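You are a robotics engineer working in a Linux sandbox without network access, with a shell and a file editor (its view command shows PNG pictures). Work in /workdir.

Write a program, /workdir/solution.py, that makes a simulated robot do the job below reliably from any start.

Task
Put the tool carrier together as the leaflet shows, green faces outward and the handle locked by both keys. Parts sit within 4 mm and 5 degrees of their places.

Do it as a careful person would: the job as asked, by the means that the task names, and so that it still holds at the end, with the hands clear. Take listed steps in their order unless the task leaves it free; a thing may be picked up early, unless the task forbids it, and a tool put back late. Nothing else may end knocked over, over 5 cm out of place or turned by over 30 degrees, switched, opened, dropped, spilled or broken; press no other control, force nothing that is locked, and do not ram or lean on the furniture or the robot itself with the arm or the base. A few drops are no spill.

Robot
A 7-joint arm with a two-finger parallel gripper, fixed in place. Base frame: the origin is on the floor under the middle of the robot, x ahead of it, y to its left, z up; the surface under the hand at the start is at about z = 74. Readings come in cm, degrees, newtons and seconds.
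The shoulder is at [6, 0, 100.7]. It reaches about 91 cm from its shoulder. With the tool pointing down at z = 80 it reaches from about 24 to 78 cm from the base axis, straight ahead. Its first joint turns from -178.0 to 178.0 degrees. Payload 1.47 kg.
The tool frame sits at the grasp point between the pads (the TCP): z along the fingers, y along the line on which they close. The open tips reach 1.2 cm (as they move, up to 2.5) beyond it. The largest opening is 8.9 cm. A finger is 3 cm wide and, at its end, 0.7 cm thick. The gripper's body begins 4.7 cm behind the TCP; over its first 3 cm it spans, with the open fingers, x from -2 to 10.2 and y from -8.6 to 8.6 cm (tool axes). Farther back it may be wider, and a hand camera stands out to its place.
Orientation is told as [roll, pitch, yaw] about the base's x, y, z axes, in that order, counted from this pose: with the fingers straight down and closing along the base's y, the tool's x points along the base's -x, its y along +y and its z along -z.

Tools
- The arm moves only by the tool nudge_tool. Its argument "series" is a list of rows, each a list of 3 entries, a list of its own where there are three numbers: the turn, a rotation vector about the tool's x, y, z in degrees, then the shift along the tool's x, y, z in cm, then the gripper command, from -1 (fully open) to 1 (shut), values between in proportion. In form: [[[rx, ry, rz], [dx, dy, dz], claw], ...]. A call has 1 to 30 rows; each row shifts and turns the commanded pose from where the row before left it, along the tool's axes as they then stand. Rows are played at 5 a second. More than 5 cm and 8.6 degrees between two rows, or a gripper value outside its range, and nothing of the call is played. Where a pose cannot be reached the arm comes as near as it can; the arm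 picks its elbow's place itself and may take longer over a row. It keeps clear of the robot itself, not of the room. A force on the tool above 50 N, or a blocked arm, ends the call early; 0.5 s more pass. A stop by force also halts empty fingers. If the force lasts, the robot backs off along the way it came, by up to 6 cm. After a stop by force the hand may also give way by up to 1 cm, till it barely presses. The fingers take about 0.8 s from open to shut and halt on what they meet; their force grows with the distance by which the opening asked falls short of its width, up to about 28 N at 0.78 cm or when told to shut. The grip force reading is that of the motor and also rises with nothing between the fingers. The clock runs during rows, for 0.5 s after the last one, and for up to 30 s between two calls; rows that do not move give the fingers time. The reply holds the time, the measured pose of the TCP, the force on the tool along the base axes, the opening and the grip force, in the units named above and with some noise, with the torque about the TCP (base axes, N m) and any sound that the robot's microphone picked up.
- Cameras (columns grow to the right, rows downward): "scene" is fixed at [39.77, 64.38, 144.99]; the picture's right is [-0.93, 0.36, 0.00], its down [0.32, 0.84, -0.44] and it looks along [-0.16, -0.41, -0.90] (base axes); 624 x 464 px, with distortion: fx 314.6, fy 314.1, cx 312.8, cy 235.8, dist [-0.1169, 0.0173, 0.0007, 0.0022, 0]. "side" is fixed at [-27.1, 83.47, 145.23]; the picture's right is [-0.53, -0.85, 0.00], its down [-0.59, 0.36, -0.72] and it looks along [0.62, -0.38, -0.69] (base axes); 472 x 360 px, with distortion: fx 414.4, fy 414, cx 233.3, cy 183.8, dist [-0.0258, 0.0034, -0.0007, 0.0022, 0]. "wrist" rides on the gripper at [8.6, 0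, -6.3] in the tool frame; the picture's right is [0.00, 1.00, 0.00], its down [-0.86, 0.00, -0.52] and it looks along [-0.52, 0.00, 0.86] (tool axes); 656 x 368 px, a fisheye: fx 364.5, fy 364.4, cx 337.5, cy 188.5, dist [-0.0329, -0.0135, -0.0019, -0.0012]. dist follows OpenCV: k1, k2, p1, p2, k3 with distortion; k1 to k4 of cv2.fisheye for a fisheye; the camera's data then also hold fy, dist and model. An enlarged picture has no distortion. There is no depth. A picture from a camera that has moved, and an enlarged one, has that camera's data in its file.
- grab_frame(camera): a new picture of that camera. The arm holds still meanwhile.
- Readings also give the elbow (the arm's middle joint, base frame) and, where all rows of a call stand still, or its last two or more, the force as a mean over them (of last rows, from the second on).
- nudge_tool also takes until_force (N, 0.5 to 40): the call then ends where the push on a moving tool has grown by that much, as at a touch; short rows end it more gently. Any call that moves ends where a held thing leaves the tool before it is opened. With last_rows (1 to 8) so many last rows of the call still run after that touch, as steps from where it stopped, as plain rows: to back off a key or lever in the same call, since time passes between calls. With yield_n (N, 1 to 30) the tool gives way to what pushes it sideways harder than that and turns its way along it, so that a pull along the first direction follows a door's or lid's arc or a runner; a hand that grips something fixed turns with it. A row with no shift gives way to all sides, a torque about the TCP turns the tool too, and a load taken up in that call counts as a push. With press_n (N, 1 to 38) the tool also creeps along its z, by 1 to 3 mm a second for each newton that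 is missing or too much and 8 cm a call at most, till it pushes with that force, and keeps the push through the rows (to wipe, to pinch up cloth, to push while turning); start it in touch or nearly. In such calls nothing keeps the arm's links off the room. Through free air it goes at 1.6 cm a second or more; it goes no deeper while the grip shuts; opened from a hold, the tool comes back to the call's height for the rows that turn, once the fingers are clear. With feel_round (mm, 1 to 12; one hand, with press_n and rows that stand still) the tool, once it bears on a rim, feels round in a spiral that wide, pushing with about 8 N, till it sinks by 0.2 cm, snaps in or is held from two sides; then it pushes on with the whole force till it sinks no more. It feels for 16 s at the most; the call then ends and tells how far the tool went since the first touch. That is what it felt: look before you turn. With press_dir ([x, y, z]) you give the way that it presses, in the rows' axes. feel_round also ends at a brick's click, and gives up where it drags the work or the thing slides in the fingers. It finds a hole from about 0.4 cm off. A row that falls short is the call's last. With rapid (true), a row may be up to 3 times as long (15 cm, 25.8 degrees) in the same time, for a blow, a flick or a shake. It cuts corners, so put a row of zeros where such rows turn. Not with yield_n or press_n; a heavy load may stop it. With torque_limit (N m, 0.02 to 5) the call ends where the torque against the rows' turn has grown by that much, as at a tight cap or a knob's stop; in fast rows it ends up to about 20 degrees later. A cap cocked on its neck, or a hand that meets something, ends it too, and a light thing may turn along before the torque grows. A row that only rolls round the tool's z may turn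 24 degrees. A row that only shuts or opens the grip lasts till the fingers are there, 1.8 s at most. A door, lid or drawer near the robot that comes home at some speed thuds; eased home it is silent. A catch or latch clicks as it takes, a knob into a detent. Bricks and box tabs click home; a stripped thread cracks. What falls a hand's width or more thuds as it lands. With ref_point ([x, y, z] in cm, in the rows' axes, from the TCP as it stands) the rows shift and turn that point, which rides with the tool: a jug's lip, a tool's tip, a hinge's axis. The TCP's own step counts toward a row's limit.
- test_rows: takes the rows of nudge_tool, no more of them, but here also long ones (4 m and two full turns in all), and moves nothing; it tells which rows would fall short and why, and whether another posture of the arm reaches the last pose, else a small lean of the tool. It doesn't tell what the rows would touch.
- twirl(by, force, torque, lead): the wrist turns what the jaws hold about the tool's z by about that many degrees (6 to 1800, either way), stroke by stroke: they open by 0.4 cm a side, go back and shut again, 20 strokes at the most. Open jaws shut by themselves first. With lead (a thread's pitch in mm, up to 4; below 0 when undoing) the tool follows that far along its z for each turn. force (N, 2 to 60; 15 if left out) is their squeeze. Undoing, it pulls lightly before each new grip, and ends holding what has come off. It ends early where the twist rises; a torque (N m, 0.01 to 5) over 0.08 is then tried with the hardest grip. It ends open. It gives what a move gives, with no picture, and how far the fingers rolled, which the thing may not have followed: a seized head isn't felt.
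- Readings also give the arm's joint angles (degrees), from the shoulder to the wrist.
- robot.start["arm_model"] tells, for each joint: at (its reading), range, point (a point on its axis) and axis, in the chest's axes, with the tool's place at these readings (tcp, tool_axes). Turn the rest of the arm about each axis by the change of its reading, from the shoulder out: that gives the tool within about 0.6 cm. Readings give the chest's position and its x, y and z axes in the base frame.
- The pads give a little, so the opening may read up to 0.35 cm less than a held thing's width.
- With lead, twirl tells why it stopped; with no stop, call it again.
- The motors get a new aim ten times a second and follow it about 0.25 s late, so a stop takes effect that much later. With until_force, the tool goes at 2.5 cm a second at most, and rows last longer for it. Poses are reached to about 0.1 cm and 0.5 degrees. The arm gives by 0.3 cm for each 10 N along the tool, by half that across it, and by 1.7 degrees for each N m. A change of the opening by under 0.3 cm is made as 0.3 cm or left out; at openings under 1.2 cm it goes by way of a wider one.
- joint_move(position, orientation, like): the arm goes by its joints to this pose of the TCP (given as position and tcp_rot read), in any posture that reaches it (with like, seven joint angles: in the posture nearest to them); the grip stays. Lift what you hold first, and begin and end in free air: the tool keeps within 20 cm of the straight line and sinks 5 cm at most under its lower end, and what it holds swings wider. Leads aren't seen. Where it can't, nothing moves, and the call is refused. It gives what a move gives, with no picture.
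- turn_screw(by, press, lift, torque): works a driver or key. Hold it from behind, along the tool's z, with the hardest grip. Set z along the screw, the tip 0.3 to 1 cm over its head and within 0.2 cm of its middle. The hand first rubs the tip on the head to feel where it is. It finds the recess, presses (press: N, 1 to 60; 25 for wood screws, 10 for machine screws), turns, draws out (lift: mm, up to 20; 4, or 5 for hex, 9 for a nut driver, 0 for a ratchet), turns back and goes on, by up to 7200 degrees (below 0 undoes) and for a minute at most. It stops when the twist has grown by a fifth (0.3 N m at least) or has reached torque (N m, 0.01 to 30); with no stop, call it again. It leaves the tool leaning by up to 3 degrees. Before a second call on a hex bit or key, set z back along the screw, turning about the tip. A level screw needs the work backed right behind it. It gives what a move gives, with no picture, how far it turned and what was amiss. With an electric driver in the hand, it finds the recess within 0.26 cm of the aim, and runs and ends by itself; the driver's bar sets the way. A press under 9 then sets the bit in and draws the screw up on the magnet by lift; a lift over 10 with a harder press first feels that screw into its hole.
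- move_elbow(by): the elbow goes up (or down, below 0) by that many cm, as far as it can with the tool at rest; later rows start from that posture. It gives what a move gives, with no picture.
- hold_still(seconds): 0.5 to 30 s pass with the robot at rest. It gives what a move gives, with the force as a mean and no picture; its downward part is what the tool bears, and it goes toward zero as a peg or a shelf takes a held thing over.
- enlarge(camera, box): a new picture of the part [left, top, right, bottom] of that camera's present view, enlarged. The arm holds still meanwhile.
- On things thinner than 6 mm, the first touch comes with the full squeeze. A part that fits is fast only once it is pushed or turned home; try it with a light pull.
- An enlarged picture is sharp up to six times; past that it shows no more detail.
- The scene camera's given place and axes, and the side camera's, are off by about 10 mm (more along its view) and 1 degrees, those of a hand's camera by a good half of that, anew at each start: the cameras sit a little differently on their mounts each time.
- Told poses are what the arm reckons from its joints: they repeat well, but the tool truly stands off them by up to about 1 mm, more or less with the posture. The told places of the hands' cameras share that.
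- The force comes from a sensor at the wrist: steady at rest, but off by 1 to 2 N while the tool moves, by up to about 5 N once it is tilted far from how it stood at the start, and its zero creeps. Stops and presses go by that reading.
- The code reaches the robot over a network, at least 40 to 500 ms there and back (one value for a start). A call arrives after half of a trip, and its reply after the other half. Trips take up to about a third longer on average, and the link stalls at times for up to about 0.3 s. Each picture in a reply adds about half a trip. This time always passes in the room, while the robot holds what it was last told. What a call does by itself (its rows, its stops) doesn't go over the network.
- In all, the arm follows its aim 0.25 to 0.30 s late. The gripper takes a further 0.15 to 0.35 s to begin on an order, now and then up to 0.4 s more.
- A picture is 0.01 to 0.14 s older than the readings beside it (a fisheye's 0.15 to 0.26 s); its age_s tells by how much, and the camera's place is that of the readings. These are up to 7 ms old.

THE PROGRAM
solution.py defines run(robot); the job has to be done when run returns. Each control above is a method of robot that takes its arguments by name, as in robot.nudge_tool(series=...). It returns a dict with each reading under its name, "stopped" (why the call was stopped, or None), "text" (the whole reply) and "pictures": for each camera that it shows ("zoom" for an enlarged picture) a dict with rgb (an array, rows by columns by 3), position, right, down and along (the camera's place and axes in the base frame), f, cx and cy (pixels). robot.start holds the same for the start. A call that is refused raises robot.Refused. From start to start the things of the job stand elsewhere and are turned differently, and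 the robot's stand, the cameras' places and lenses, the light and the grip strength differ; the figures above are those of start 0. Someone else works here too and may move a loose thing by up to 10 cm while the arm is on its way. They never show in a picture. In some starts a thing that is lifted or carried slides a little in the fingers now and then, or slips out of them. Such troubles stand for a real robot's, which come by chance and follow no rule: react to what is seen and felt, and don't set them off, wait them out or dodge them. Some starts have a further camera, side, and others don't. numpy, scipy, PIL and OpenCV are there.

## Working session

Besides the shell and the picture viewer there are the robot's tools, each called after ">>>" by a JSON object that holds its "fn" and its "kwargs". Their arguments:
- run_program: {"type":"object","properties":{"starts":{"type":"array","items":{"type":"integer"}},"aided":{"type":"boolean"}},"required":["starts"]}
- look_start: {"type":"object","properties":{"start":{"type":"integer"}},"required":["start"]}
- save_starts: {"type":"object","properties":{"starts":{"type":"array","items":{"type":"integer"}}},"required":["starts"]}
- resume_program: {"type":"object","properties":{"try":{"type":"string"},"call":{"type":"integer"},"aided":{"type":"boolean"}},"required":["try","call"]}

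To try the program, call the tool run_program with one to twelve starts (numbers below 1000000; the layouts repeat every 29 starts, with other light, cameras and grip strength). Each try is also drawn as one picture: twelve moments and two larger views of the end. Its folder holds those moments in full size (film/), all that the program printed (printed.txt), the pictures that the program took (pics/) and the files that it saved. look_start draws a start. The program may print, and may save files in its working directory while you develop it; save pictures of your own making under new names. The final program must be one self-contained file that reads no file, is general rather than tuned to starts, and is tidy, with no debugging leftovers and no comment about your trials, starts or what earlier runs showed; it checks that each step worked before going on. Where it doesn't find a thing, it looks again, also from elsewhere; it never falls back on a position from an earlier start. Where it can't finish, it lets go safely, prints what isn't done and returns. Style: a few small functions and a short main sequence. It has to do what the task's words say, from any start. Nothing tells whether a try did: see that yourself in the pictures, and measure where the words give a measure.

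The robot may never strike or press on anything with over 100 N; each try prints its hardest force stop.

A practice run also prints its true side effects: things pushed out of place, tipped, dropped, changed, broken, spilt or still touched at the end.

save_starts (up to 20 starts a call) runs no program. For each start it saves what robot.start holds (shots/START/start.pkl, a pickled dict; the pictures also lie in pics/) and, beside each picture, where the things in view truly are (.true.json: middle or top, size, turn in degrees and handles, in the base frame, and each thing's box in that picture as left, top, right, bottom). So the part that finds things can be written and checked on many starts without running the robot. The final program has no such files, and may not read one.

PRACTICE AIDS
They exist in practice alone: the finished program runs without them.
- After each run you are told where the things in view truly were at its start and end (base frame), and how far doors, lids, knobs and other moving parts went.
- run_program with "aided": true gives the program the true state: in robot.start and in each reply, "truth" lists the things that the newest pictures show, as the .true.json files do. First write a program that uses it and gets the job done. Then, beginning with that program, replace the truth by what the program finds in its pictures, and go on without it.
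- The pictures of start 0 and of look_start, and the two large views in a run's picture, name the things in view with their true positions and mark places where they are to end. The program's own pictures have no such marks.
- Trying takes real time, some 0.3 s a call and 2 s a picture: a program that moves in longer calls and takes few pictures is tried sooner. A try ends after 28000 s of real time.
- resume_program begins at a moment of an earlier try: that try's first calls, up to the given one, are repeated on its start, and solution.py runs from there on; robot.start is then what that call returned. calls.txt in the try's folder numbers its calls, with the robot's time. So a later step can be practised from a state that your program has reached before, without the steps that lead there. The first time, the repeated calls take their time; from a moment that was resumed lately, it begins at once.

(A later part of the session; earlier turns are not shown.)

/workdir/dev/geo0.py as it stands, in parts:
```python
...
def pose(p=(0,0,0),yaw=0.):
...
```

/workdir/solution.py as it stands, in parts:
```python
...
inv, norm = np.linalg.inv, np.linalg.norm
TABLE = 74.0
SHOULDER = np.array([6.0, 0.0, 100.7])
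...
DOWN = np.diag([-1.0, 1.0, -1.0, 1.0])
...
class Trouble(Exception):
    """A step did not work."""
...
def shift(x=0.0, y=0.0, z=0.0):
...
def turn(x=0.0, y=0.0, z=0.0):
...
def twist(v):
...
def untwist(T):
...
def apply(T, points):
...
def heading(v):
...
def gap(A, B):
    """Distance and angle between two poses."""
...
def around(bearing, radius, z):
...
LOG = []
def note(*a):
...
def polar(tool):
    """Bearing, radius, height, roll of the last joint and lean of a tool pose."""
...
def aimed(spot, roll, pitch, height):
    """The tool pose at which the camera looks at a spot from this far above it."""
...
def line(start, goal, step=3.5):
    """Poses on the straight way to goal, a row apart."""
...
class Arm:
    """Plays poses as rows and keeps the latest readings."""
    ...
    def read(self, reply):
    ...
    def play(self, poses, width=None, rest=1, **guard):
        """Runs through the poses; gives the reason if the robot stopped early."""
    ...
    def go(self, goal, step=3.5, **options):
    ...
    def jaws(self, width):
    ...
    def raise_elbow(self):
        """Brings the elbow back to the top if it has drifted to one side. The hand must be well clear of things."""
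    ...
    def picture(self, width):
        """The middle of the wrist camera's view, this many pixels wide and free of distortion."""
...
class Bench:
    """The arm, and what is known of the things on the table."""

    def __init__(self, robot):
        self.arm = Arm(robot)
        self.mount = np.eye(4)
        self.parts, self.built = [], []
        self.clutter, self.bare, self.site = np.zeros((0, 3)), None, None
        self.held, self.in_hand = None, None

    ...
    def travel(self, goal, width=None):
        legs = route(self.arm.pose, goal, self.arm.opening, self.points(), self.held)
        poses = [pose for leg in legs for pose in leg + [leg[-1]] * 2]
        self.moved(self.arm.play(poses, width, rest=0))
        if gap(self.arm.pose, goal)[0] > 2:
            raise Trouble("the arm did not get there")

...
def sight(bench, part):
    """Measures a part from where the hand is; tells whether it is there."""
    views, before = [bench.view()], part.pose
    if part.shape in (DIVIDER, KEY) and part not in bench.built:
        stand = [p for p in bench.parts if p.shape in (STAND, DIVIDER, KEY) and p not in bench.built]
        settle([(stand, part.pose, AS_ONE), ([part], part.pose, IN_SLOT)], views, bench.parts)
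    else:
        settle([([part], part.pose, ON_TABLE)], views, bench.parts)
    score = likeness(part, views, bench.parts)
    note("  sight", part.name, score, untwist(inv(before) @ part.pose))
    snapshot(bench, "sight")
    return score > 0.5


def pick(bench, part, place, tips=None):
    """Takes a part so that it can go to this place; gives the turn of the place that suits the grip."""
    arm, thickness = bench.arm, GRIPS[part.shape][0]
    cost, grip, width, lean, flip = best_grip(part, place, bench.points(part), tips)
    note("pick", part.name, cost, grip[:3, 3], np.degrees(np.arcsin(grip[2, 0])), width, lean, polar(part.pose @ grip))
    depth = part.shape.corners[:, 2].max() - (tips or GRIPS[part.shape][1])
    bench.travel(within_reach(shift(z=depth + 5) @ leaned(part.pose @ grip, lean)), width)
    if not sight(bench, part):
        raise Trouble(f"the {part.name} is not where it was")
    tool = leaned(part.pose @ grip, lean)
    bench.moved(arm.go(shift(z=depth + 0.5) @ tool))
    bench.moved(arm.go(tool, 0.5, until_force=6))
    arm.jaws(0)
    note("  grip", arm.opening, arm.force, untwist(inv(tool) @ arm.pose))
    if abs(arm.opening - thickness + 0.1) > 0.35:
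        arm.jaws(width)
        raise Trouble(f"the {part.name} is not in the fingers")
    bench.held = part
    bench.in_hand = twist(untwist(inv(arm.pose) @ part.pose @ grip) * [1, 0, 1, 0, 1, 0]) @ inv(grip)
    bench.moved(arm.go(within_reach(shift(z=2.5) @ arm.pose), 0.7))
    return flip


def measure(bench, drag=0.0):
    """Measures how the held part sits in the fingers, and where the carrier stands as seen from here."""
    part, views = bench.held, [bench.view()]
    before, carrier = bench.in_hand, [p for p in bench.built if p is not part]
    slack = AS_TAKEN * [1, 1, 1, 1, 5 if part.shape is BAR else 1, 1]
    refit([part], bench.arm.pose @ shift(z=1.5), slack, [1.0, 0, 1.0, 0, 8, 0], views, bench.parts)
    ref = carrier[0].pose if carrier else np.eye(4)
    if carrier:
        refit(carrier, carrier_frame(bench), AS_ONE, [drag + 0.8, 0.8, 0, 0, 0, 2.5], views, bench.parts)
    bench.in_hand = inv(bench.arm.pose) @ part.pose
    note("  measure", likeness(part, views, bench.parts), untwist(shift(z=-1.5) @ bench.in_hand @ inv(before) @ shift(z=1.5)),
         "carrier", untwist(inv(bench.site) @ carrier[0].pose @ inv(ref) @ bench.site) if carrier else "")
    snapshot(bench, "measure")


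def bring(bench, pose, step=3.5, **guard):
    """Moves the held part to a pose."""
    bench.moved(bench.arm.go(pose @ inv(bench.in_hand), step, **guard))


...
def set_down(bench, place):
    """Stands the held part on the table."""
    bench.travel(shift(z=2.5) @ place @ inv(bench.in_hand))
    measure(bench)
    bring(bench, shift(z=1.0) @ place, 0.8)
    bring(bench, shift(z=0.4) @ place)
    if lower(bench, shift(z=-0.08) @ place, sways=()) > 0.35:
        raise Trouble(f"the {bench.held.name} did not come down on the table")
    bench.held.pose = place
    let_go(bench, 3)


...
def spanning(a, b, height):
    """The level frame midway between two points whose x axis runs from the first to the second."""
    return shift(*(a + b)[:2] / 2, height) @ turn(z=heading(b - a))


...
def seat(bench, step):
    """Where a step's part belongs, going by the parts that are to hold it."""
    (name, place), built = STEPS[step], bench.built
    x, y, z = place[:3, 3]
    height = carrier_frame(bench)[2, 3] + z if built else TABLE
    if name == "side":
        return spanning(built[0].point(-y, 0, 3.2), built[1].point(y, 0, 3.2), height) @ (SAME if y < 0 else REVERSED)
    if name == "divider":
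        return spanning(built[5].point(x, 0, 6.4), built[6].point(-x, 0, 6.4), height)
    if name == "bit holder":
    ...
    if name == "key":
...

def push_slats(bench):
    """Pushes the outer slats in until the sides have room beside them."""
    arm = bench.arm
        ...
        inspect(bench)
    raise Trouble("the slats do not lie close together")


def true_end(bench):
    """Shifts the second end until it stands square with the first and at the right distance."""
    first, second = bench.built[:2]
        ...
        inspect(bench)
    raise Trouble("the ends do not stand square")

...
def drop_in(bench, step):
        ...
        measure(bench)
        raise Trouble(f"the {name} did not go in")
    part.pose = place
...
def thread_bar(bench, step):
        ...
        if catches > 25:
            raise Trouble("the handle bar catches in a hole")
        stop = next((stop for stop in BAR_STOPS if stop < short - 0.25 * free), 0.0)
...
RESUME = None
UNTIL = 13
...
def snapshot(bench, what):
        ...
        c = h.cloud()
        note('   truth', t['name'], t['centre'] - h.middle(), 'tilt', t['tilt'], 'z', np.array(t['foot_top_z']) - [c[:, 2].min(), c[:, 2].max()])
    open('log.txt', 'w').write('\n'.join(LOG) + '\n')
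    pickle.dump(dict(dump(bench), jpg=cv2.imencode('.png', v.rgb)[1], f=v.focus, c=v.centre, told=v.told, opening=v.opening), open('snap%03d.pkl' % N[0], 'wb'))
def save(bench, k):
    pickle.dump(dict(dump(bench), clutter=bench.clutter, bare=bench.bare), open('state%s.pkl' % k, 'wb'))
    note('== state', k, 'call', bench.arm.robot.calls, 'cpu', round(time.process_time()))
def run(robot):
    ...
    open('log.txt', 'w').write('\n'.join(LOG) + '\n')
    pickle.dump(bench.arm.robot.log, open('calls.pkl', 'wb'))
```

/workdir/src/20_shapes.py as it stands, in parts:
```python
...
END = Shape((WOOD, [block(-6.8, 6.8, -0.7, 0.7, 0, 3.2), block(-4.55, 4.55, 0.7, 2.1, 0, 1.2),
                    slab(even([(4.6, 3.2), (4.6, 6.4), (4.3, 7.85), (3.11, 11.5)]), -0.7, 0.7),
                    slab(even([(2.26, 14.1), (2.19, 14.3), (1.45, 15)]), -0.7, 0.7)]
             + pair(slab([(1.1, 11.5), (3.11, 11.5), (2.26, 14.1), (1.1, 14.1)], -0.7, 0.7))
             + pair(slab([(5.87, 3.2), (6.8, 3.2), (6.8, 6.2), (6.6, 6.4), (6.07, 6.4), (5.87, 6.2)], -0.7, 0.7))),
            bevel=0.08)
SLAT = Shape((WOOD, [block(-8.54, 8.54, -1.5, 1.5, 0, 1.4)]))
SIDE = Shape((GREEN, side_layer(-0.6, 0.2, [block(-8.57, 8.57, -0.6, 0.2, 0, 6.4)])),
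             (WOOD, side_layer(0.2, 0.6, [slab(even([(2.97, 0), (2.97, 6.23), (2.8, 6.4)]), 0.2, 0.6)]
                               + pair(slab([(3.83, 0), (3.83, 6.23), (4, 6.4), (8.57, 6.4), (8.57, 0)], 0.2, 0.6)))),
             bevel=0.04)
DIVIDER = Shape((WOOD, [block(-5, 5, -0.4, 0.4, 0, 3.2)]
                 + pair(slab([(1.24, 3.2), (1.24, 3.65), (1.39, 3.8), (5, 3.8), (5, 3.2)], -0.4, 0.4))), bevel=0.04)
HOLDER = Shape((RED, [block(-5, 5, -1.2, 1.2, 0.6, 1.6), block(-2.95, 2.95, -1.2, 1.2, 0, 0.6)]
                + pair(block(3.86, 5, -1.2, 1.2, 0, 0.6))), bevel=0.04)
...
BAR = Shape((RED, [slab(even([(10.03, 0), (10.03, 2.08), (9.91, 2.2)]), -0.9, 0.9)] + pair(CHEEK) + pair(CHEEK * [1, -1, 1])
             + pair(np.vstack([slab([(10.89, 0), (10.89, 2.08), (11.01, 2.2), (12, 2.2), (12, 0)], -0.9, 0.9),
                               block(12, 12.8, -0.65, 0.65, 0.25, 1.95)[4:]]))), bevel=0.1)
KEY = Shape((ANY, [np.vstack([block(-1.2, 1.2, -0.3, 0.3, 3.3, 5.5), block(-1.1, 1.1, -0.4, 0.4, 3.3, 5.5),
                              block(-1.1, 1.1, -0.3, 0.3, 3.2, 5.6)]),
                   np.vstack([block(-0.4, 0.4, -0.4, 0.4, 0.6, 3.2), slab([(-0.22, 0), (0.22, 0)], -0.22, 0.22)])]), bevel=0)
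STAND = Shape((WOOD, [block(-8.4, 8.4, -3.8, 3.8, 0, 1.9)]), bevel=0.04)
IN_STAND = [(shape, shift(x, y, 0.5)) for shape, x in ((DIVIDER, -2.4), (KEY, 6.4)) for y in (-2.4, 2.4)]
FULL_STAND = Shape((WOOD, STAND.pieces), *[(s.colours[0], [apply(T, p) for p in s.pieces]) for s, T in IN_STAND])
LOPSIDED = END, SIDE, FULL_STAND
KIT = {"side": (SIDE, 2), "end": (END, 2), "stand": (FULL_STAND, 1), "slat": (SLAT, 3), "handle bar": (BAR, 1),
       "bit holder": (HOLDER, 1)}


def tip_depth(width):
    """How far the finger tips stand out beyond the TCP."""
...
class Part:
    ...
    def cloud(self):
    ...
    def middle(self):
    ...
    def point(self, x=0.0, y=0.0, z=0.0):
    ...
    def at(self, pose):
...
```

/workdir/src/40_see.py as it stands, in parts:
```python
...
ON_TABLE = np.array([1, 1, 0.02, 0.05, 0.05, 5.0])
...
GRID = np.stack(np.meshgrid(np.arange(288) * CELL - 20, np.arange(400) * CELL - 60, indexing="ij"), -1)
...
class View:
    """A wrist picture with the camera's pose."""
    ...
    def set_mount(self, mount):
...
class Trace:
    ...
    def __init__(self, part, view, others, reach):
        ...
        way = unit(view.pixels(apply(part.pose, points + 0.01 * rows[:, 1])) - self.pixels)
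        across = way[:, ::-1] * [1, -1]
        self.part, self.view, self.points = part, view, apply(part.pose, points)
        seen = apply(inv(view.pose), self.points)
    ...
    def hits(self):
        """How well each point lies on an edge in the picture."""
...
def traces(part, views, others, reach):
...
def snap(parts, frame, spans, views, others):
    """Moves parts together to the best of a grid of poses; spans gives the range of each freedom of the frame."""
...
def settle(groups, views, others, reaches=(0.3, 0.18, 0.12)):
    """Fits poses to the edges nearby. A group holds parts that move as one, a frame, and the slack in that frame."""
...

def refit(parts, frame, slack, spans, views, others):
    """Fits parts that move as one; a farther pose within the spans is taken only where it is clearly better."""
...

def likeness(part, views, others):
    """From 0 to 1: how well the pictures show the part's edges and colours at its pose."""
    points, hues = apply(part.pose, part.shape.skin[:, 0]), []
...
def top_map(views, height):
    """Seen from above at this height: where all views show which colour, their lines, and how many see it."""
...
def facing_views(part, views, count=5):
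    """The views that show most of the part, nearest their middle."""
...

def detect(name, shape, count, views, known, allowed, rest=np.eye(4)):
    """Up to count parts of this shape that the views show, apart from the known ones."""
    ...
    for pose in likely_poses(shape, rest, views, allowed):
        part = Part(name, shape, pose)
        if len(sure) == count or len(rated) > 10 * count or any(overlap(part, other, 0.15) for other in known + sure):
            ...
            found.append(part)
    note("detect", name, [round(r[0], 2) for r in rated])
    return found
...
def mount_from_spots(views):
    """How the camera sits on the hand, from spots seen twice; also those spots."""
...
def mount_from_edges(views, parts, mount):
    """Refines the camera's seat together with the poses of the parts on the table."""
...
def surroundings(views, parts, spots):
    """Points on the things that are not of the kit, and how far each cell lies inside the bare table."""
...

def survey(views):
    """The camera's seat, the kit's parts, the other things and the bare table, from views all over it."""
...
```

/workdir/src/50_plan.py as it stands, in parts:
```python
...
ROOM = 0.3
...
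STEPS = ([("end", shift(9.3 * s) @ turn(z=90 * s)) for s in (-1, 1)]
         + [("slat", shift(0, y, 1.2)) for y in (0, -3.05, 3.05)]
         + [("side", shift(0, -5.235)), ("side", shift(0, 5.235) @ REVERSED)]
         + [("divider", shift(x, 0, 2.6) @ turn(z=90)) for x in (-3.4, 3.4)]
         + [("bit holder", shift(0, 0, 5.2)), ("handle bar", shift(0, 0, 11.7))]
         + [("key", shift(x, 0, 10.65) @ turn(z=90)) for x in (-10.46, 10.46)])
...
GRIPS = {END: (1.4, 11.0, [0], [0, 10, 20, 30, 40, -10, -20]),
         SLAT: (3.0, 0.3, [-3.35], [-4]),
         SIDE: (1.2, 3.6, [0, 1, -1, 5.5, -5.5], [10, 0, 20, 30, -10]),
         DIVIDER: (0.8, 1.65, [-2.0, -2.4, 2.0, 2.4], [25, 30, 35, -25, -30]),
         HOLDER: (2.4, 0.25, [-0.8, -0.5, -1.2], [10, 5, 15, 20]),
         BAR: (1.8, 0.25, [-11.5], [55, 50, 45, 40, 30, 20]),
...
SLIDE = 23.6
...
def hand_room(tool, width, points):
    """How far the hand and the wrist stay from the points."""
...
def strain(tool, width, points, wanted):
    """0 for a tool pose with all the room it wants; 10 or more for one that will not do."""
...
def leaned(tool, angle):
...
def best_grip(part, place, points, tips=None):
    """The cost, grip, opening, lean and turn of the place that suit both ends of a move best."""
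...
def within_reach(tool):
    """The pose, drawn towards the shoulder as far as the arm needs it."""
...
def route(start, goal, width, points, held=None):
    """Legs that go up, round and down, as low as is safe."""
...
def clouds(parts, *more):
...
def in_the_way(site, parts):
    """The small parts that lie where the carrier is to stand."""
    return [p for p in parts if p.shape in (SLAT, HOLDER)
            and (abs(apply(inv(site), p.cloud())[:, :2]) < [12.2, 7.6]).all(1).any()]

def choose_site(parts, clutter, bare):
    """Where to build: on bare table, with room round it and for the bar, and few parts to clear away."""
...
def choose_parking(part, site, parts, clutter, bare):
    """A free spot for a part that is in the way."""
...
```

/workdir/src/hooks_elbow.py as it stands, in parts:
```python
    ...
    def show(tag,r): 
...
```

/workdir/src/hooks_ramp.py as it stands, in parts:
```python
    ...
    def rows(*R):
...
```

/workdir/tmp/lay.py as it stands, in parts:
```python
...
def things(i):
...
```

```bash
cd /workdir/src; cp -r /workdir/src /workdir/tmp/src_v1; python3 - <<'E'
import re
s=open('40_see.py').read()
a=s.index('def refit('); b=s.index('def likeness(')
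s=s[:a]+'''def evidence(parts, views, others):
    """For each edge point in view: where it lies across its edge, how well it is borne out, and how much it counts."""
    return {(k, t.view, i): row for k, part in enumerate(parts) for t in traces(part, views, others, 0.2)
            for i, *row in zip(t.index, t.pixels, t.across, t.hits(), 0.4 + 0.6 * t.rim)}


def refit(parts, frame, slack, spans, views, others, drift=0.0):
    """Fits parts that move as one; a farther pose, sought about the drift, is taken only where it is clearly better."""
    moved = [part.at(shift(z=drift) @ part.pose) for part in parts]
    scene = [part for part in others if part not in parts] + moved
    for share in (1, 0.3):
        snap(moved, frame, np.multiply(spans, share), views, scene)
    settle([(moved, frame, np.maximum(slack, np.divide(spans, 3)))], views, scene, (0.18, 0.12, 0.12))
    settle([(parts, frame, slack)], views, others)
    here, there = evidence(parts, views, others), evidence(moved, views, scene)
    alike = {p for p in here.keys() & there.keys() if abs((here[p][0] - there[p][0]) @ here[p][1]) < 2}
    (near, a), (far, b) = (np.sum([rows[p][2:] for p in rows.keys() - alike] + [[0, 8]], 0) for rows in (here, there))
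    note("   refit", parts[0].name, near, a, far, b, untwist(inv(frame) @ moved[0].pose @ inv(parts[0].pose) @ frame))
    if far / b > near / a + 0.2:
        for part, copy in zip(parts, moved):
            part.pose = copy.pose
    return far / b > near / a + 0.2


'''+s[b:]
s=s.replace('''        across = way[:, ::-1] * [1, -1]
''','''        self.across = across = way[:, ::-1] * [1, -1]
''')
a=s.index('def survey(');
s=s[:a]+'''def confirmed(part, views, others):
    """Fits a part's pose on its level, and tells whether the views show it there."""
    near = facing_views(part, views)
    settle([([part], shift(*part.middle()), ON_TABLE)], near, others)
    note("  confirm", part.name, likeness(part, near, others))
    return likeness(part, near, others) > 0.5


def stand_contents(stand):
    return [Part(NAMES[shape], shape, stand.pose @ seat) for shape, seat in IN_STAND]


def find_kit(views, parts):
    """Adds to the known parts those of the kit that the views show."""
    radius = norm(GRID - SHOULDER[:2], axis=2)
    allowed = (top_map(views, 0.7)[2] > 1) & (radius > 24) & (radius < 88)
    for shape, count in KIT.items():
        count -= sum(part.shape is shape for part in parts)
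        if count and shape is STAND:
            for full in detect(FULL_STAND, 1, views, parts, allowed):
                parts += [Part("stand", STAND, full.pose)] + stand_contents(full)
        elif count and shape in (DIVIDER, KEY):
            seats = [p for stand in parts if stand.shape is STAND for p in stand_contents(stand) if p.shape is shape]
            parts += [p for p in seats if not any(gap(p.pose, q.pose)[0] < 1 for q in parts if q.shape is shape)
                      and confirmed(p, views, parts)][:count]
        elif count:
            parts += detect(shape, count, views, parts, allowed)
    return parts


'''
s=s.replace('def detect(name, shape, count,','def detect(shape, count,').replace('part = Part(name, shape, pose)','part = Part(NAMES[shape], shape, pose)').replace('note("detect", name,','note("detect", NAMES[shape],')
open('40_see.py','w').write(s)

s=open('20_shapes.py').read()
a=s.index('KIT = {'); b=s.index('def tip_depth')
s=s[:a]+'''KIT = {SIDE: 2, END: 2, STAND: 1, SLAT: 3, BAR: 1, HOLDER: 1, DIVIDER: 2, KEY: 2}
NAMES = {END: "end", SLAT: "slat", SIDE: "side", DIVIDER: "divider", HOLDER: "bit holder", BAR: "handle bar", KEY: "key",
         STAND: "stand", FULL_STAND: "stand"}


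'''+s[b:]
open('20_shapes.py','w').write(s)

s=open('50_plan.py').read()
s=s.replace("SLAT: (3.0, 0.3, [-3.35], [-4])","SLAT: (3.0, 0.3, [-4.65], [-11])")
s=s.replace('''    """The small parts that lie where the carrier is to stand."""
    return [p for p in parts if p.shape in (SLAT, HOLDER)
''','''    """The parts that lie on the table where the carrier is to stand."""
    return [p for p in parts if p.shape in (SLAT, HOLDER, SIDE, BAR) and p.pose[2, 3] < TABLE + 0.4
''')
open('50_plan.py','w').write(s)
E
cat > 60_work.py <<'E'
# ---------------------------------------------------------------- handling

TOUR = ([(bearing, 69, 0, 31) for bearing in range(100, -60, -22)] + [(b, 46, -90, 14) for b in (-35, 0, 35, 70)]
        + [(b, 50, 90, 14) for b in (75, 45, 15, -15)])
PADS = np.array([0, 0, 1.5])
AS_TAKEN = np.array([0.08, 0.05, 0.03, 0.1, 0.25, 0.1])
IN_SLOT = np.array([0.1, 0.1, 0.03, 1.0, 0.3, 0.5])
PLAY = {END: [0.3, 0.3, 0.02, 0.2, 0.05, 2], SLAT: [0.2, 0.2, 0.02, 0.1, 0.1, 1], SIDE: [0.2, 0.2, 0.1, 0.4, 0.4, 1],
        DIVIDER: [0.1, 0.1, 0.1, 0.4, 0.4, 1], HOLDER: [0.1, 0.2, 0.1, 0.4, 0.4, 1], BAR: [0.3, 0.1, 0.05, 0.4, 0.2, 0.5],
        KEY: [0.1, 0.1, 0.2, 1, 1, 2]}
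AS_ONE = np.array([0.3, 0.3, 0.05, 0.05, 0.05, 0.6])


class Bench:
    """The arm, and what is known of the things on the table."""

    def __init__(self, robot):
        self.arm = Arm(robot)
        self.mount = np.eye(4)
        self.parts, self.built = [], []
        self.clutter, self.bare, self.site = np.zeros((0, 3)), None, None
        self.held = self.grip = self.in_hand = self.taken_from = None

    def loose(self, name=None):
        return [p for p in self.parts if p not in self.built and name in (None, p.name)]

    def points(self, without=None):
        return clouds([p for p in self.parts if p not in (self.held, without)], self.clutter)

    def moved(self, stopped=None):
        """Lets the held part follow the hand; a slip or a stop is a trouble."""
        part = self.held
        if part and self.arm.opening < GRIPS[part.shape][0] - 0.6:
            self.held = None
            self.parts.remove(part)
            raise Trouble(f"the {part.name} slipped out of the fingers")
        if part:
            part.pose = self.arm.pose @ self.in_hand
        if stopped:
            raise Trouble(stopped)

    def travel(self, goal, width=None):
        legs = route(self.arm.pose, goal, self.arm.opening, self.points(), self.held)
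        poses = [pose for leg in legs for pose in leg + [leg[-1]] * 2]
        self.moved(self.arm.play(poses, width, rest=0))
        if gap(self.arm.pose, goal)[0] > 2:
            raise Trouble("the arm did not get there")

    def view(self, width=380):
        view = View(self.arm.picture(width), self.arm.opening, self.mount)
        keep_view(self, view)  # dev
        return view

    def view_of(self, spot, roll, pitch, height):
        self.travel(within_reach(aimed(spot, roll, pitch, height)))
        self.arm.raise_elbow()
        return self.view(460)


def take_stock(bench, stagger):
    """Tours the table with the wrist camera and finds the kit; the stagger shifts the viewpoints."""
    bench.moved(bench.arm.go(within_reach(shift(z=113 - bench.arm.pose[2, 3]) @ bench.arm.pose)))
    views = tuple(bench.view_of(around(bearing + stagger, radius, TABLE)[:3, 3], roll, pitch, 47)
                  for bearing, radius, roll, pitch in TOUR)
    keep_tour(bench, views)  # dev
    mount, spots = mount_from_spots(views)
    for view in views:
        view.set_mount(mount)
    if len(bench.built) < 3 and not all(confirmed(part, views, bench.parts) for part in bench.built):
        bench.built = []
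    bench.parts = find_kit(views, [p for p in bench.parts if p in bench.built or p.shape is STAND
                                   or confirmed(p, views, bench.parts)])
    bench.mount = mount_from_edges(views, bench.parts, mount)
    bench.clutter, bench.bare = surroundings(views, bench.parts, spots)
    note("mount", untwist(bench.mount), len(bench.parts))
    for shape, count in KIT.items():
        if sum(part.shape is shape for part in bench.parts) < count:
            raise Trouble(f"a {NAMES[shape]} was not found")
    if bench.built:
        inspect(bench)


def sight(bench, part):
    """Measures a part from where the hand is; tells whether it is there."""
    views = [bench.view()]
    before = part.pose  # dev
    if part.shape in (DIVIDER, KEY) and abs(part.pose[2, 3] - TABLE - 0.5) < 0.3:
        stand = [p for p in bench.loose() if p.shape in (STAND, DIVIDER, KEY) and gap(p.pose, part.pose)[0] < 12]
        settle([(stand, part.pose, AS_ONE), ([part], part.pose, IN_SLOT)], views, bench.parts)
    else:
        settle([([part], part.pose, ON_TABLE)], views, bench.parts)
    note("  sight", part.name, likeness(part, views, bench.parts), untwist(inv(before) @ part.pose))
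    snapshot(bench, "sight")
    return likeness(part, views, bench.parts) > 0.45


def grasp(bench, part, grip, width):
    """Closes the fingers, which turn and centre the part between them."""
    arm = bench.arm
    arm.jaws(0)
    note("  grip", arm.opening, arm.force)
    if abs(arm.opening - GRIPS[part.shape][0] + 0.1) > 0.35:
        arm.jaws(width)
        raise Trouble(f"the {part.name} is not in the fingers")
    bench.held, bench.grip, bench.taken_from = part, grip, part.pose
    bench.in_hand = twist(untwist(inv(arm.pose) @ part.pose @ grip) * [1, 0, 1, 0, 1, 0]) @ inv(grip)


def pick(bench, part, place, tips=None):
    """Takes a part so that it can go to this place; gives the turn of the place that suits the grip."""
    arm = bench.arm
    cost, grip, width, lean, flip = best_grip(part, place, bench.points(part), tips)
    note("pick", part.name, cost, grip[:3, 3], np.degrees(np.arcsin(grip[2, 0])), width, lean, polar(part.pose @ grip))
    depth = part.shape.corners[:, 2].max() - (tips or GRIPS[part.shape][1])
    bench.travel(within_reach(shift(z=depth + 5) @ leaned(part.pose @ grip, lean)), width)
    if not sight(bench, part):
        raise Trouble(f"the {part.name} is not where it was")
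    tool = leaned(part.pose @ grip, lean)
    bench.moved(arm.go(shift(z=depth + 0.5) @ tool, 1.5))
    bench.moved(arm.go(tool, 0.5, until_force=6))
    grasp(bench, part, grip, width)
    bench.moved(arm.go(within_reach(shift(z=2.5) @ arm.pose), 0.7))
    return flip


def measure(bench, drag=0.0):
    """Measures how the held part sits in the fingers, and where the carrier stands as seen from here."""
    part, views = bench.held, [bench.view()]
    carrier = [p for p in bench.built if p is not part]
    before, ref = bench.in_hand, carrier[0].pose if carrier else np.eye(4)  # dev
    pads = shift(*apply(bench.arm.pose, PADS)) @ turn(z=heading(part.pose[:, 0]))
    slack = AS_TAKEN * [1, 1, 1, 1, 3 if part.shape is BAR else 1, 1]
    refit([part], pads, slack, [0.7, 0, 0.7, 0, 8, 0], views, bench.parts, drift=-0.5)
    if carrier:
        refit(carrier, carrier_frame(bench), AS_ONE, [drag + 0.8, 0.8, 0, 0, 0, 2.5], views, bench.parts)
    bench.in_hand = inv(bench.arm.pose) @ part.pose
    note("  measure", likeness(part, views, bench.parts), untwist(inv(pads) @ part.pose @ inv(bench.arm.pose @ before) @ pads), "carrier", untwist(inv(bench.site) @ carrier[0].pose @ inv(ref) @ bench.site) if carrier else "")
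    snapshot(bench, "measure")


def bring(bench, pose, step=3.5, **guard):
    """Moves the held part to a pose."""
    bench.moved(bench.arm.go(pose @ inv(bench.in_hand), step, **guard))


def wriggle(bench, pose, sway):
    """Sways the held part from side to side while easing it down."""
    moves = [pose[:3, :3] @ [sway * np.sin(6 * np.pi * t), sway * np.sin(4 * np.pi * t), -0.35 * t]
             for t in np.arange(1, 25) / 24]
    bench.arm.play([shift(*move) @ bench.arm.pose for move in moves], until_force=9)
    bench.moved()
    note("  wriggle", untwist(inv(pose) @ bench.held.pose), bench.arm.force)


def lower(bench, pose, step=0.15, sways=(0.12, 0.22)):
    """Lowers the held part to a pose, wriggling it where it catches; tells whether it got there."""
    for sway in (*sways, None):
        bench.arm.go(pose @ inv(bench.in_hand), step, until_force=3)
        bench.moved()
        short = bench.held.pose[2, 3] - pose[2, 3]
        note("  lower", untwist(inv(pose) @ bench.held.pose), bench.arm.force)
        if short < 0.3 or sway is None:
            return short < 0.45
        wriggle(bench, pose, sway)


def let_go(bench, rise):
    arm, part = bench.arm, bench.held
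    arm.jaws(GRIPS[part.shape][0] + 0.6)
    bench.held = None
    bench.moved(arm.go(shift(z=2) @ arm.pose, 0.7, rest=0))
    bench.moved(arm.go(within_reach(shift(z=rise) @ arm.pose), 1.5))


def set_down(bench, place):
    """Stands the held part on the table, or in the stand."""
    slot = 1.5 * (bench.held.shape in (DIVIDER, KEY))
    bench.travel(shift(z=2.5 + slot) @ place @ inv(bench.in_hand))
    measure(bench)
    bring(bench, shift(z=1.0 + slot) @ place, 0.8)
    bring(bench, shift(z=0.4 + slot) @ place)
    if not lower(bench, shift(z=-0.1) @ place, sways=(0.12, 0.22) if slot else ()):
        raise Trouble(f"the {bench.held.name} did not come down")
    bench.held.pose = place
    let_go(bench, 3)


def withdraw(bench):
    """Draws the held part out of the carrier, or the empty hand away from things."""
    arm, part = bench.arm, bench.held
    if part and part.shape is BAR and abs(part.pose[2, 3] - seat(bench, len(bench.built))[2, 3]) < 1:
        back = np.sign(bench.grip[0, 3]) * part.pose[:3, 0]
        out = SLIDE - (part.middle() - carrier_frame(bench)[:3, 3]) @ back
        bench.moved(arm.go(shift(*np.clip(out, 0, SLIDE) * back) @ arm.pose, 0.5))
    bench.moved(arm.go(within_reach(shift(z=4.5) @ arm.pose), 0.5))


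def free_hand(bench):
    """Puts a held part back where it came from, or else down where it is, and takes the hand away."""
    with suppress(Trouble):
        withdraw(bench)
        if bench.held:
            set_down(bench, bench.taken_from)
    with suppress(Trouble):
        if bench.held:
            bench.arm.go(shift(z=TABLE - bench.held.cloud()[:, 2].min() - 1) @ bench.arm.pose, 0.4, until_force=3)
            let_go(bench, 5)


def inspect(bench):
    """Measures each part of the carrier from two sides, and checks the latest one."""
    spot = carrier_frame(bench)[:3, 3] + [0, 0, 5]
    views = [bench.view_of(spot, roll, pitch, 31) for roll, pitch in ((-35, 10), (35, 28))]
    before = [p.pose for p in bench.built]  # dev
    latest = bench.built[-1]
    refit(bench.built, carrier_frame(bench), AS_ONE, [2.4, 1.6, 0, 0, 0, 6], views, bench.parts)
    if latest.shape is not END:
        refit([latest], shift(*latest.middle()) @ turn(z=heading(latest.pose[:, 0])), np.array(PLAY[latest.shape]),
              [0, 0.8, 0.8, 0, 4, 0], views, bench.parts, drift=0.6)
    settle([([p], p.pose, PLAY[p.shape]) for p in bench.built], views, bench.parts)
    note_inspect(bench, views, before)  # dev
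    snapshot(bench, "inspect")
    if likeness(latest, views, bench.parts) < 0.4 or not seated(bench, len(bench.built) - 1):
        bench.built.pop()
        raise Trouble(f"the {latest.name} does not sit in its place")


# ---------------------------------------------------------------- the steps

def spanning(a, b, height):
    """The level frame midway between two points whose x axis runs from the first to the second."""
    return shift(*(a + b)[:2] / 2, height) @ turn(z=heading(b - a))


def carrier_frame(bench):
    if len(bench.built) < 2:
        return bench.built[0].pose @ inv(STEPS[0][1]) if bench.built else bench.site
    first, second = bench.built[:2]
    return spanning(first.point(), second.point(), first.pose[2, 3])


def seat(bench, step):
    """Where a step's part belongs, going by the parts that are to hold it."""
    (name, place), built = STEPS[step], bench.built
    x, y, z = place[:3, 3]
    height = carrier_frame(bench)[2, 3] + z if built else TABLE
    if name == "side":
        return spanning(built[0].point(-y, 0, 3.2), built[1].point(y, 0, 3.2), height) @ (SAME if y < 0 else REVERSED)
    if name == "divider":
        return spanning(built[5].point(x, 0, 6.4), built[6].point(-x, 0, 6.4), height)
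    if name == "bit holder":
        return spanning(built[7].point(z=3.5), built[8].point(z=3.5), height)
    if name == "handle bar":
        return spanning(built[0].point(z=12.8), built[1].point(z=12.8), height)
    if name == "key":
        bar = built[10]
        sign = np.sign(bar.pose[:3, 0] @ carrier_frame(bench)[:3, 0])
        return shift(*bar.point(sign * x, 0, 2.2)[:2], height) @ turn(z=heading(bar.pose[:, 0]) + 90)
    return carrier_frame(bench) @ place


def seated(bench, step):
    """Whether a step's part is down in its seat; ends and slats may still need a shift sideways."""
    part = bench.built[step]
    off = untwist(inv(seat(bench, step)) @ part.pose)[:3]
    tilt = np.degrees(np.arccos(min(1, part.pose[2, 2])))
    return abs(off[2]) < 0.3 and norm(off[:2]) < (1.0 if part.shape in (END, SLAT) else 0.35) and tilt < 4.5


def easiest(bench, step, tips=None):
    return min(bench.loose(STEPS[step][0]), key=lambda p: best_grip(p, seat(bench, step), bench.points(p), tips)[0])


def clear_site(bench):
    """Moves aside the parts that lie where the carrier is to stand."""
    for part in in_the_way(carrier_frame(bench), bench.loose()):
        place = choose_parking(part, carrier_frame(bench), bench.parts, bench.clutter, bench.bare)
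        set_down(bench, place @ pick(bench, part, place))


def stand_end(bench, step):
    """Stands an end at the site, the second one a little wide to let the slats in."""
    part = bench.loose("end")[0]
    if step == 0:
        part, bench.site = choose_site(bench.parts, bench.clutter, bench.bare)
    clear_site(bench)
    place = seat(bench, step) @ shift(y=-ROOM * step)
    pick(bench, part, place)
    set_down(bench, place)
    bench.built.append(part)


def push_slats(bench):
    """Pushes the outer slats in until the sides have room beside them."""
    arm = bench.arm
    for _ in range(4):
        frame = carrier_frame(bench)
        edges = [apply(inv(frame), slat.cloud())[:, 1] for slat in bench.built[2:5]]
        note("push_slats", np.min(edges), np.max(edges))
        sides = [side for side in (-1, 1) if np.max(side * np.array(edges)) > 4.68]
        if not sides:
            return
        for side in sides:
            options = [frame @ shift(0, 6.6 * side, 2.1 + tip_depth(0)) @ flip @ DOWN @ shift(x)
                       for flip in (SAME, REVERSED) for x in (0, -1, -2, -3)]
            tool = min(options, key=lambda T: strain(T, 0, bench.points(), 1.0)
                       + strain(shift(*-1.4 * side * frame[:3, 1]) @ T, 0, clouds(bench.built[:2]), 1.0))
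            bench.travel(shift(z=8) @ tool, 0)
            bench.moved(arm.go(tool, 0.5, until_force=5))
            arm.go(shift(*-1.33 * side * frame[:3, 1]) @ tool, 0.15, until_force=5)
            bench.moved(arm.play(line(arm.pose, tool, 0.7) + line(tool, shift(z=8) @ tool)))
        inspect(bench)
    raise Trouble("the slats do not lie close together")


def true_end(bench, room, tolerance):
    """Shifts the second end until it stands square with the first and at the right distance."""
    arm, (first, second) = bench.arm, bench.built[:2]
    for _ in range(4):
        place = first.pose @ inv(STEPS[0][1]) @ STEPS[1][1] @ shift(y=-room)
        off = untwist(inv(place) @ second.pose)
        note("true_end", off)
        if abs(off[0]) < 1.5 * tolerance and abs(off[1]) + 0.08 * abs(off[5]) < tolerance:
            return
        _, grip, width, _, _ = best_grip(second, place, bench.points(second))
        bench.travel(shift(z=5) @ second.pose @ grip, width)
        bench.moved(arm.go(shift(z=1) @ second.pose @ grip, 1.5))
        bench.moved(arm.go(second.pose @ grip, 0.5))
        grasp(bench, second, grip, width)
        bench.held = None
        arm.go(shift(z=0.15) @ place @ inv(bench.in_hand), 0.1)
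        arm.go(shift(z=-0.05) @ place @ inv(bench.in_hand), 0.15, until_force=3)
        bench.held, second.pose = second, place
        let_go(bench, 3)
        inspect(bench)
    raise Trouble("the ends do not stand square")


# Per part: the heights above its seat at which it is measured on the way down, the last just clear of what guides it.
STAGES = {"slat": (16.0, 2.2), "side": (9.0, 3.5), "divider": (6.0, 4.15), "bit holder": (3.0, 1.4), "key": (6.5, 3.6)}


def held_seat(bench, step, flip):
    """The seat for the held part. A slat levels itself as it lands, so it keeps any tilt and the hand its lean."""
    place = seat(bench, step) @ flip
    if bench.held.shape is SLAT:
        tool = place @ bench.grip
        return shift(*apply(place @ inv(bench.in_hand), PADS) - apply(tool, PADS)) @ tool @ bench.in_hand
    return place


def insert(bench, step, flip, aside, above):
    """Brings the held part down towards its seat, looking twice on the way; tells whether it went in."""
    high, low = STAGES[bench.held.name]
    bench.travel(shift(z=high) @ aside @ held_seat(bench, step, flip) @ inv(bench.in_hand))
    measure(bench)
    place = aside @ held_seat(bench, step, flip)
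    planned, now = (hand_room(place @ grip, bench.arm.opening, bench.points()) for grip in (bench.grip, inv(bench.in_hand)))
    if now < min(0.0, planned - 0.3):
        raise Trouble(f"the {bench.held.name} has slid too far in the fingers")
    bring(bench, shift(z=high - 0.5) @ place)
    if not lower(bench, shift(z=low + 0.8) @ place, 0.5, sways=()):
        return False
    measure(bench)
    place = aside @ held_seat(bench, step, flip)
    bring(bench, shift(z=low + 0.4) @ place)
    bring(bench, shift(z=low) @ place)
    return lower(bench, shift(z=above or -0.06) @ place, 0.15 if low > 2 else 0.08)


def drop_in(bench, step):
    """Lowers a slat, side, divider, bit holder or key into its seat; an outer slat comes down wide and is moved in."""
    name, place = STEPS[step]
    outward = np.sign(place[1, 3]) if name == "slat" else 0
    tips, above = (0.75, 0.8) if outward else (None, 0.0)
    part = easiest(bench, step, tips)
    flip = pick(bench, part, shift(z=above) @ seat(bench, step), tips)
    for _ in range(3):
        if insert(bench, step, flip, shift(*0.45 * outward * carrier_frame(bench)[:3, 1]), above):
            break
        withdraw(bench)
    else:
        raise Trouble(f"the {name} did not go in")
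    if outward:
        bring(bench, shift(z=above) @ held_seat(bench, step, flip), 0.1)
    part.pose = seat(bench, step) @ flip
    bench.built.append(part)
    let_go(bench, 12 if name != "key" else 2)


# How far short of its place the bar is when its thick part enters each end, and where it is halted for a look.
MOUTHS = (22.0, 3.4)
BAR_STOPS = (21.4, 19.5, 15.0, 10.0, 4.6, 2.8, 1.8, 0.9, 0.0)
# Offsets of the bar, sideways and upwards, that are tried in turn where it catches.
BAR_OFFSETS = ((0, 0.05), (0, -0.04), (0.06, 0.05), (-0.06, 0.05), (0, 0.14), (0, -0.12), (0.06, -0.03), (-0.06, -0.03),
               (0.12, 0.05), (-0.12, 0.05), (0, 0.24), (0, -0.2))


def slide_bar(bench, back, length, aside, step, zero):
    """Shifts the held bar aside and slides it on by this length; gives the force that then pushes it back."""
    arm = bench.arm
    aim = shift(*aside - 0.12 * back * np.sign(length)) @ arm.aim
    goal = shift(*-back * (length + (aim - arm.pose)[:3, 3] @ back)) @ aim
    arm.play([aim] + line(aim, goal, step), rest=3, until_force=5)
    bench.moved()
    note("  slide", length, aside, "force", (arm.force - zero) @ back, arm.force - zero, bench.arm.reply["torque"])
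    return (arm.force - zero) @ back


def thread_bar(bench, step):
    """Slides the bar through both ends, held by its tail; where it catches, it is drawn back and tried a little aside."""
    arm, bar = bench.arm, easiest(bench, step)
    flip = pick(bench, bar, seat(bench, step))
    tail = np.sign(bench.grip[0, 3])
    bench.travel(seat(bench, step) @ flip @ shift(tail * SLIDE) @ inv(bench.in_hand))
    zero, caught, catches, length = None, False, 0, 0
    for _ in range(50):
        measure(bench, abs(length))
        home = seat(bench, step) @ flip
        back, short = tail * home[:3, 0], tail * (inv(home) @ bar.pose)[0, 3]
        if abs(short) < 0.12:
            break
        caught = caught and any(abs(short - mouth - 0.2) < 0.6 for mouth in MOUTHS)
        catches += caught
        stop = next((stop for stop in BAR_STOPS if stop < short - 0.3 + 0.4 * caught), 0.0)
        note("  bar", short, stop, caught, catches)
        if short > MOUTHS[1] - 0.4:
            short = min(short + 1.1 * caught, 23.1)
            offset = BAR_OFFSETS[catches % len(BAR_OFFSETS)]
            lined_up = home @ shift(tail * short, *offset)
            bring(bench, lined_up, 0.4, rest=3)
            zero = arm.force if zero is None else zero
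            aside = np.clip(apply(lined_up, np.array([-12 * tail, 0, 0])) - bar.point(-12 * tail), -0.1, 0.1)
            aside *= any(short > mouth > stop for mouth in MOUTHS)
        else:
            aside = np.clip(0.05 * (arm.force - zero), -0.2, 0.2)
        length = short - stop
        caught = slide_bar(bench, back, length, aside - back * (aside @ back), 0.12 if length < 2.5 else 0.3, zero) > 0.9
    else:
        raise Trouble("the handle bar catches in a hole")
    arm.jaws(GRIPS[BAR][0] + 0.8)
    bench.held = None
    bench.built.append(bar)
    bench.moved(arm.go(arm.pose @ shift(z=-5), 1.0))


def do_step(bench, step):
    """Does one step of the leaflet and checks it."""
    name = STEPS[step][0]
    if step == 2:
        true_end(bench, ROOM, 0.2)
    if step == 5:
        push_slats(bench)
        true_end(bench, 0.0, 0.13)
    if 1 < step < 7:
        clear_site(bench)
    {"end": stand_end, "handle bar": thread_bar}.get(name, drop_in)(bench, step)
    inspect(bench)


PATIENCE = 12


def assemble(bench):
    """Goes through the leaflet; after a trouble it frees the hand, takes stock anew and carries on."""
    for attempt in range(PATIENCE):
        try:
            take_stock(bench, (7 * attempt + 11) % 22 - 11)
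            while len(bench.built) < len(STEPS):
                save(bench)  # dev
                do_step(bench, len(bench.built))
            return
        except Trouble as trouble:
            print(f"Step {len(bench.built) + 1}: {trouble}.")
            troubled(bench, trouble)  # dev
            free_hand(bench)


def run(robot):
    bench = Bench(robot)
    assemble(bench)
    missing = [name for name, _ in STEPS[len(bench.built):]]
    print("Not done: " + ", ".join(missing) if missing else "The tool carrier is together and its handle is locked.")
E
cat > hooks_dev.py <<'E'
import pickle, time, traceback, os
SHAPES = dict(END=END, SLAT=SLAT, SIDE=SIDE, DIVIDER=DIVIDER, HOLDER=HOLDER, BAR=BAR, KEY=KEY, STAND=STAND)
class Enough(Exception): pass
class Counted:
    def __init__(s, robot): s.r, s.calls, s.pics, s.start, s.log, s.Refused, s.truth = robot, 0, 0, robot.start, [], robot.Refused, []
    def __getattr__(s, k):
        def f(**a):
            rep = getattr(s.r, k)(**a); s.calls += 1
            s.log.append((k, a, {x: y for x, y in rep.items() if x != 'pictures'}))
            if rep.get('truth'): s.truth = rep['truth']
            if rep.get('stopped'): note('   STOP', s.calls, rep['stopped'][:90])
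            if 'sound' in rep['text'] or 'hear' in rep['text']: note('   SOUND', s.calls, rep['text'][-200:])
            return rep
        return f
def dump(bench):
    ix = lambda p: None if p is None else bench.parts.index(p)
    return dict(mount=bench.mount, parts=[(p.name, [k for k, v in SHAPES.items() if v is p.shape][0], p.pose) for p in bench.parts],
                built=[ix(p) for p in bench.built], site=bench.site, held=ix(bench.held), in_hand=bench.in_hand, grip=bench.grip,
                taken_from=bench.taken_from, width=bench.arm.width, calls=bench.arm.robot.calls, tool=bench.arm.pose)
def load(bench, d):
    bench.parts = [Part(n, SHAPES[k], T) for n, k, T in d['parts']]
    bench.built = [bench.parts[k] for k in d['built']]
    bench.held = None if d['held'] is None else bench.parts[d['held']]
    for k in ('mount', 'site', 'in_hand', 'clutter', 'bare', 'grip', 'taken_from'): setattr(bench, k, d.get(k))
    bench.arm.width = d['width']; bench.arm.robot.calls = d['calls'] - 1
N, LAST = [0, 0, 0], []
def pack(v): return dict(jpg=cv2.imencode('.jpg', v.rgb, [1, 97, cv2.IMWRITE_JPEG_SAMPLING_FACTOR, 0x111111])[1], f=v.focus, c=v.centre, told=v.told, opening=v.opening)
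def keep_view(bench, v): LAST[:] = LAST[-1:] + [(v, dump(bench))]
def keep_tour(bench, views):
    N[1] += 1; note('tour', N[1], 'call', bench.arm.robot.calls)
    pickle.dump(dict(dump(bench), views=[pack(v) for v in views]), open('tour%d.pkl' % N[1], 'wb'))
def flush(): open('log.txt', 'w').write('\n'.join(LOG) + '\n')
def snapshot(bench, what):
    v, pre = LAST[-1]; N[0] += 1
    LOG[-1] += ' #%d' % N[0]
    truth = bench.arm.robot.truth
    if what == 'measure' and truth:
        h = bench.held; t = min(truth, key=lambda t: norm(h.middle() - t['centre']))
        c = h.cloud(); R = turn(z=heading(h.pose[:, 0]))[:3, :3]
        note('   truth', t['name'], (t['centre'] - h.middle()) @ R, 'tilt', t['tilt'], 'z', np.array(t['foot_top_z']) - [c[:, 2].min(), c[:, 2].max()])
    flush()
    pickle.dump(dict(dump(bench), what=what, pre=pre, truth=truth, other=pack(LAST[0][0]) if what == 'inspect' else None, **pack(v)), open('snap%03d.pkl' % N[0], 'wb'))
def note_inspect(bench, views, before):
    for k, (p, b) in enumerate(zip(bench.built, before)):
        place = carrier_frame(bench) @ STEPS[k][1]
        off = min((untwist(inv(place) @ p.pose @ f) for f in (SAME, REVERSED)), key=lambda v: abs(v[5]))
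        note('  inspect' if k == len(before) - 1 else '   also', p.name, likeness(p, views, bench.parts), 'moved', untwist(inv(b) @ p.pose), 'off', off)
def save(bench, tag=None):
    tag = tag or len(bench.built)
    pickle.dump(dict(dump(bench), clutter=bench.clutter, bare=bench.bare), open('state%s.pkl' % tag, 'wb'))
    note('== state', tag, 'call', bench.arm.robot.calls, 'time', bench.arm.reply['time'], 'cpu', round(time.process_time()))
    if tag == UNTIL: raise Enough()
def troubled(bench, trouble):
    N[2] += 1; note('TROUBLE', len(bench.built), str(trouble)[:80]); save(bench, 'T%d' % N[2]); flush()
    if N[2] >= MAX_TROUBLES: raise Enough()
real_stock, real_run = take_stock, run
def take_stock(bench, stagger):
    global RESUME
    if RESUME:
        tag = RESUME[1]; load(bench, pickle.load(open('/workdir/runs/%s/state%s.pkl' % RESUME, 'rb'))); RESUME = None
        if isinstance(tag, int): return
        free_hand(bench)
    real_stock(bench, stagger)
def run(robot):
    robot = Counted(robot)
    try: real_run(robot)
    except Enough: pass
    except Exception:
        note(traceback.format_exc()[-900:]); print(LOG[-1][-150:])
    flush(); pickle.dump(robot.log, open('calls.pkl', 'wb'))
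E
cat > build.sh <<'E'
#!/bin/bash
# build.sh [resume-tuple] [until] [max troubles]
cd /workdir/src; (cat [0-9]*.py; echo "RESUME = ${1:-None}"; echo "UNTIL = ${2:-13}"; echo "MAX_TROUBLES = ${3:-5}"; cat hooks_dev.py) > /workdir/solution.py; python3 -m py_compile /workdir/solution.py
E
./build.sh; cd ../dev; cat t_det.py t_site.py; python3 -m pyflakes ../solution.py 2>&1 | head; du -sh ../runs; df -h /workdir | tail -1
```

```text
from common import *
for f in sys.argv[1:]:
    s=int(f.split('start')[1])%29
    V=pickle.load(open(f'../runs/{f}/views.pkl','rb'))['views']
    t0=time.time(); S.LOG.clear()
    views=[View(v['pic'],v['opening'],np.eye(4)) for v in V]
    mount,spots=mount_from_spots(views); m0=untwist(mount)
    for v in views: v.set_mount(mount)
    t1=time.time()
    views=tuple(views); parts=[]; m=top_map(views,0.7)
    allowed=(m[2]>1)&(norm(GRID-SHOULDER[:2],axis=2)<88)&(norm(GRID-SHOULDER[:2],axis=2)>24)
    for name,(shape,count) in KIT.items(): parts+=detect(name,shape,count,views,parts,allowed)
    t2=time.time()
    mount=mount_from_edges(views,parts,mount)
    print(f,'spots',len(spots),m0.round(2),'edges',untwist(mount).round(2),'t',round(t1-t0),round(t2-t1),round(time.time()-t2))
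    tr=[true_pose(t) for t in things(s) if t['name'] in NAMES]
    o=[]
    for p in parts:
        c=[(norm(T[:3,3]-p.pose[:3,3]),wrap(heading(T[:,0])-heading(p.pose[:,0]))) for n,T in tr if n==p.name] or [(9,9)]
        e=min(c); o.append('%.2f/%.0f'%(e[0],e[1] if p.name in('end','side','stand') else wrap(2*e[1])/2))
    print('   ',len(parts),' '.join(o),flush=True); print('   ',' '.join(S.LOG).replace('detect','').replace('(','').replace(')','').replace('0.','.'))
    im=(m[0][...,:3]*.6+m[0][...,3:]*.4)*255
    im=im.astype(np.uint8).copy()
    for q in spots:
        if q[2]>75.5: cv2.circle(im,(int((q[1]+60)/CELL),int((q[0]+20)/CELL)),1,(0,255,255) if q[2]>80 else (255,0,255))
    cv2.imwrite(f'../tmp/top{s}.png',im[::-1,::-1])
    pickle.dump(dict(mount=mount,spots=spots,parts=[(p.name,p.pose) for p in parts]),open(f'../tmp/det{s}.pkl','wb'))
from common import *
import os
def plan_img(parts,clutter,bare,site=None,extra=[]):
    Z=2
    im=np.dstack([np.minimum(bare,6)*15+40*(bare>0)]*3).astype(np.uint8); im=cv2.resize(im,None,fx=Z,fy=Z,interpolation=0)
    px=lambda P:((P[...,1::-1]-GRID[0,0,::-1])/CELL*Z).astype(np.int32)
    for q in clutter[np.argsort(clutter[:,2])]: cv2.circle(im,tuple(map(int,px(q))),1,(0,0,255) if q[2]>76.5 else (120,60,0))
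    for p in parts:
        for pc in p.shape.pieces: cv2.fillConvexPoly(im,cv2.convexHull(px(apply(p.pose,pc))),{END:(0,140,255),SIDE:(0,200,0),BAR:(80,80,255),HOLDER:(200,80,255)}.get(p.shape,(120,220,240)))
    if site is not None:
        cv2.polylines(im,[px(apply(site,np.array([[11.4,6.8,0],[-11.4,6.8,0],[-11.4,-6.8,0],[11.4,-6.8,0]])))],True,(255,255,0),2)
    for p in extra: cv2.polylines(im,[cv2.convexHull(px(apply(p.pose,p.shape.corners)))],True,(255,0,255),1)
    return im[::-1,::-1][40:460,:720].copy()
if __name__=='__main__':
  for f in sys.argv[1:]:
    c=f'../tmp/sv_{f}.pkl'; S.LOG.clear()
    if not os.path.exists(c):
        V=pickle.load(open(f'../runs/{f}/views.pkl','rb'))['views']
        mount,parts,clutter,bare=survey(tuple(View(v['pic'],v['opening'],np.eye(4)) for v in V))
        pickle.dump((mount,[(p.name,p.pose) for p in parts],clutter,bare),open(c,'wb'))
    mount,pp,clutter,bare=pickle.load(open(c,'rb'))
    parts=unpacked([Part(n,KIT[n][0],T) for n,T in pp]); S.LOG.clear()
    t=time.time(); first,site=choose_site(parts,clutter,bare); ex=[]
    im0=list(parts)
    for p in in_the_way(site,parts):
        q=p.at(choose_parking(p,site,parts,clutter,bare)); ex.append(q); parts=[q if r is p else r for r in parts]
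    print(f,len(clutter),round(time.time()-t),len(ex),' | '.join(S.LOG)[:400],flush=True)
    im=plan_img(im0,clutter,bare,site,ex); cv2.putText(im,f,(5,20),0,.7,(255,255,255),2); cv2.imwrite(f'../tmp/site_{f}.png',im)
python3.13: No module named pyflakes
1.3G	../runs
/dev/vda        252G  2.9G   79G   4% /
```

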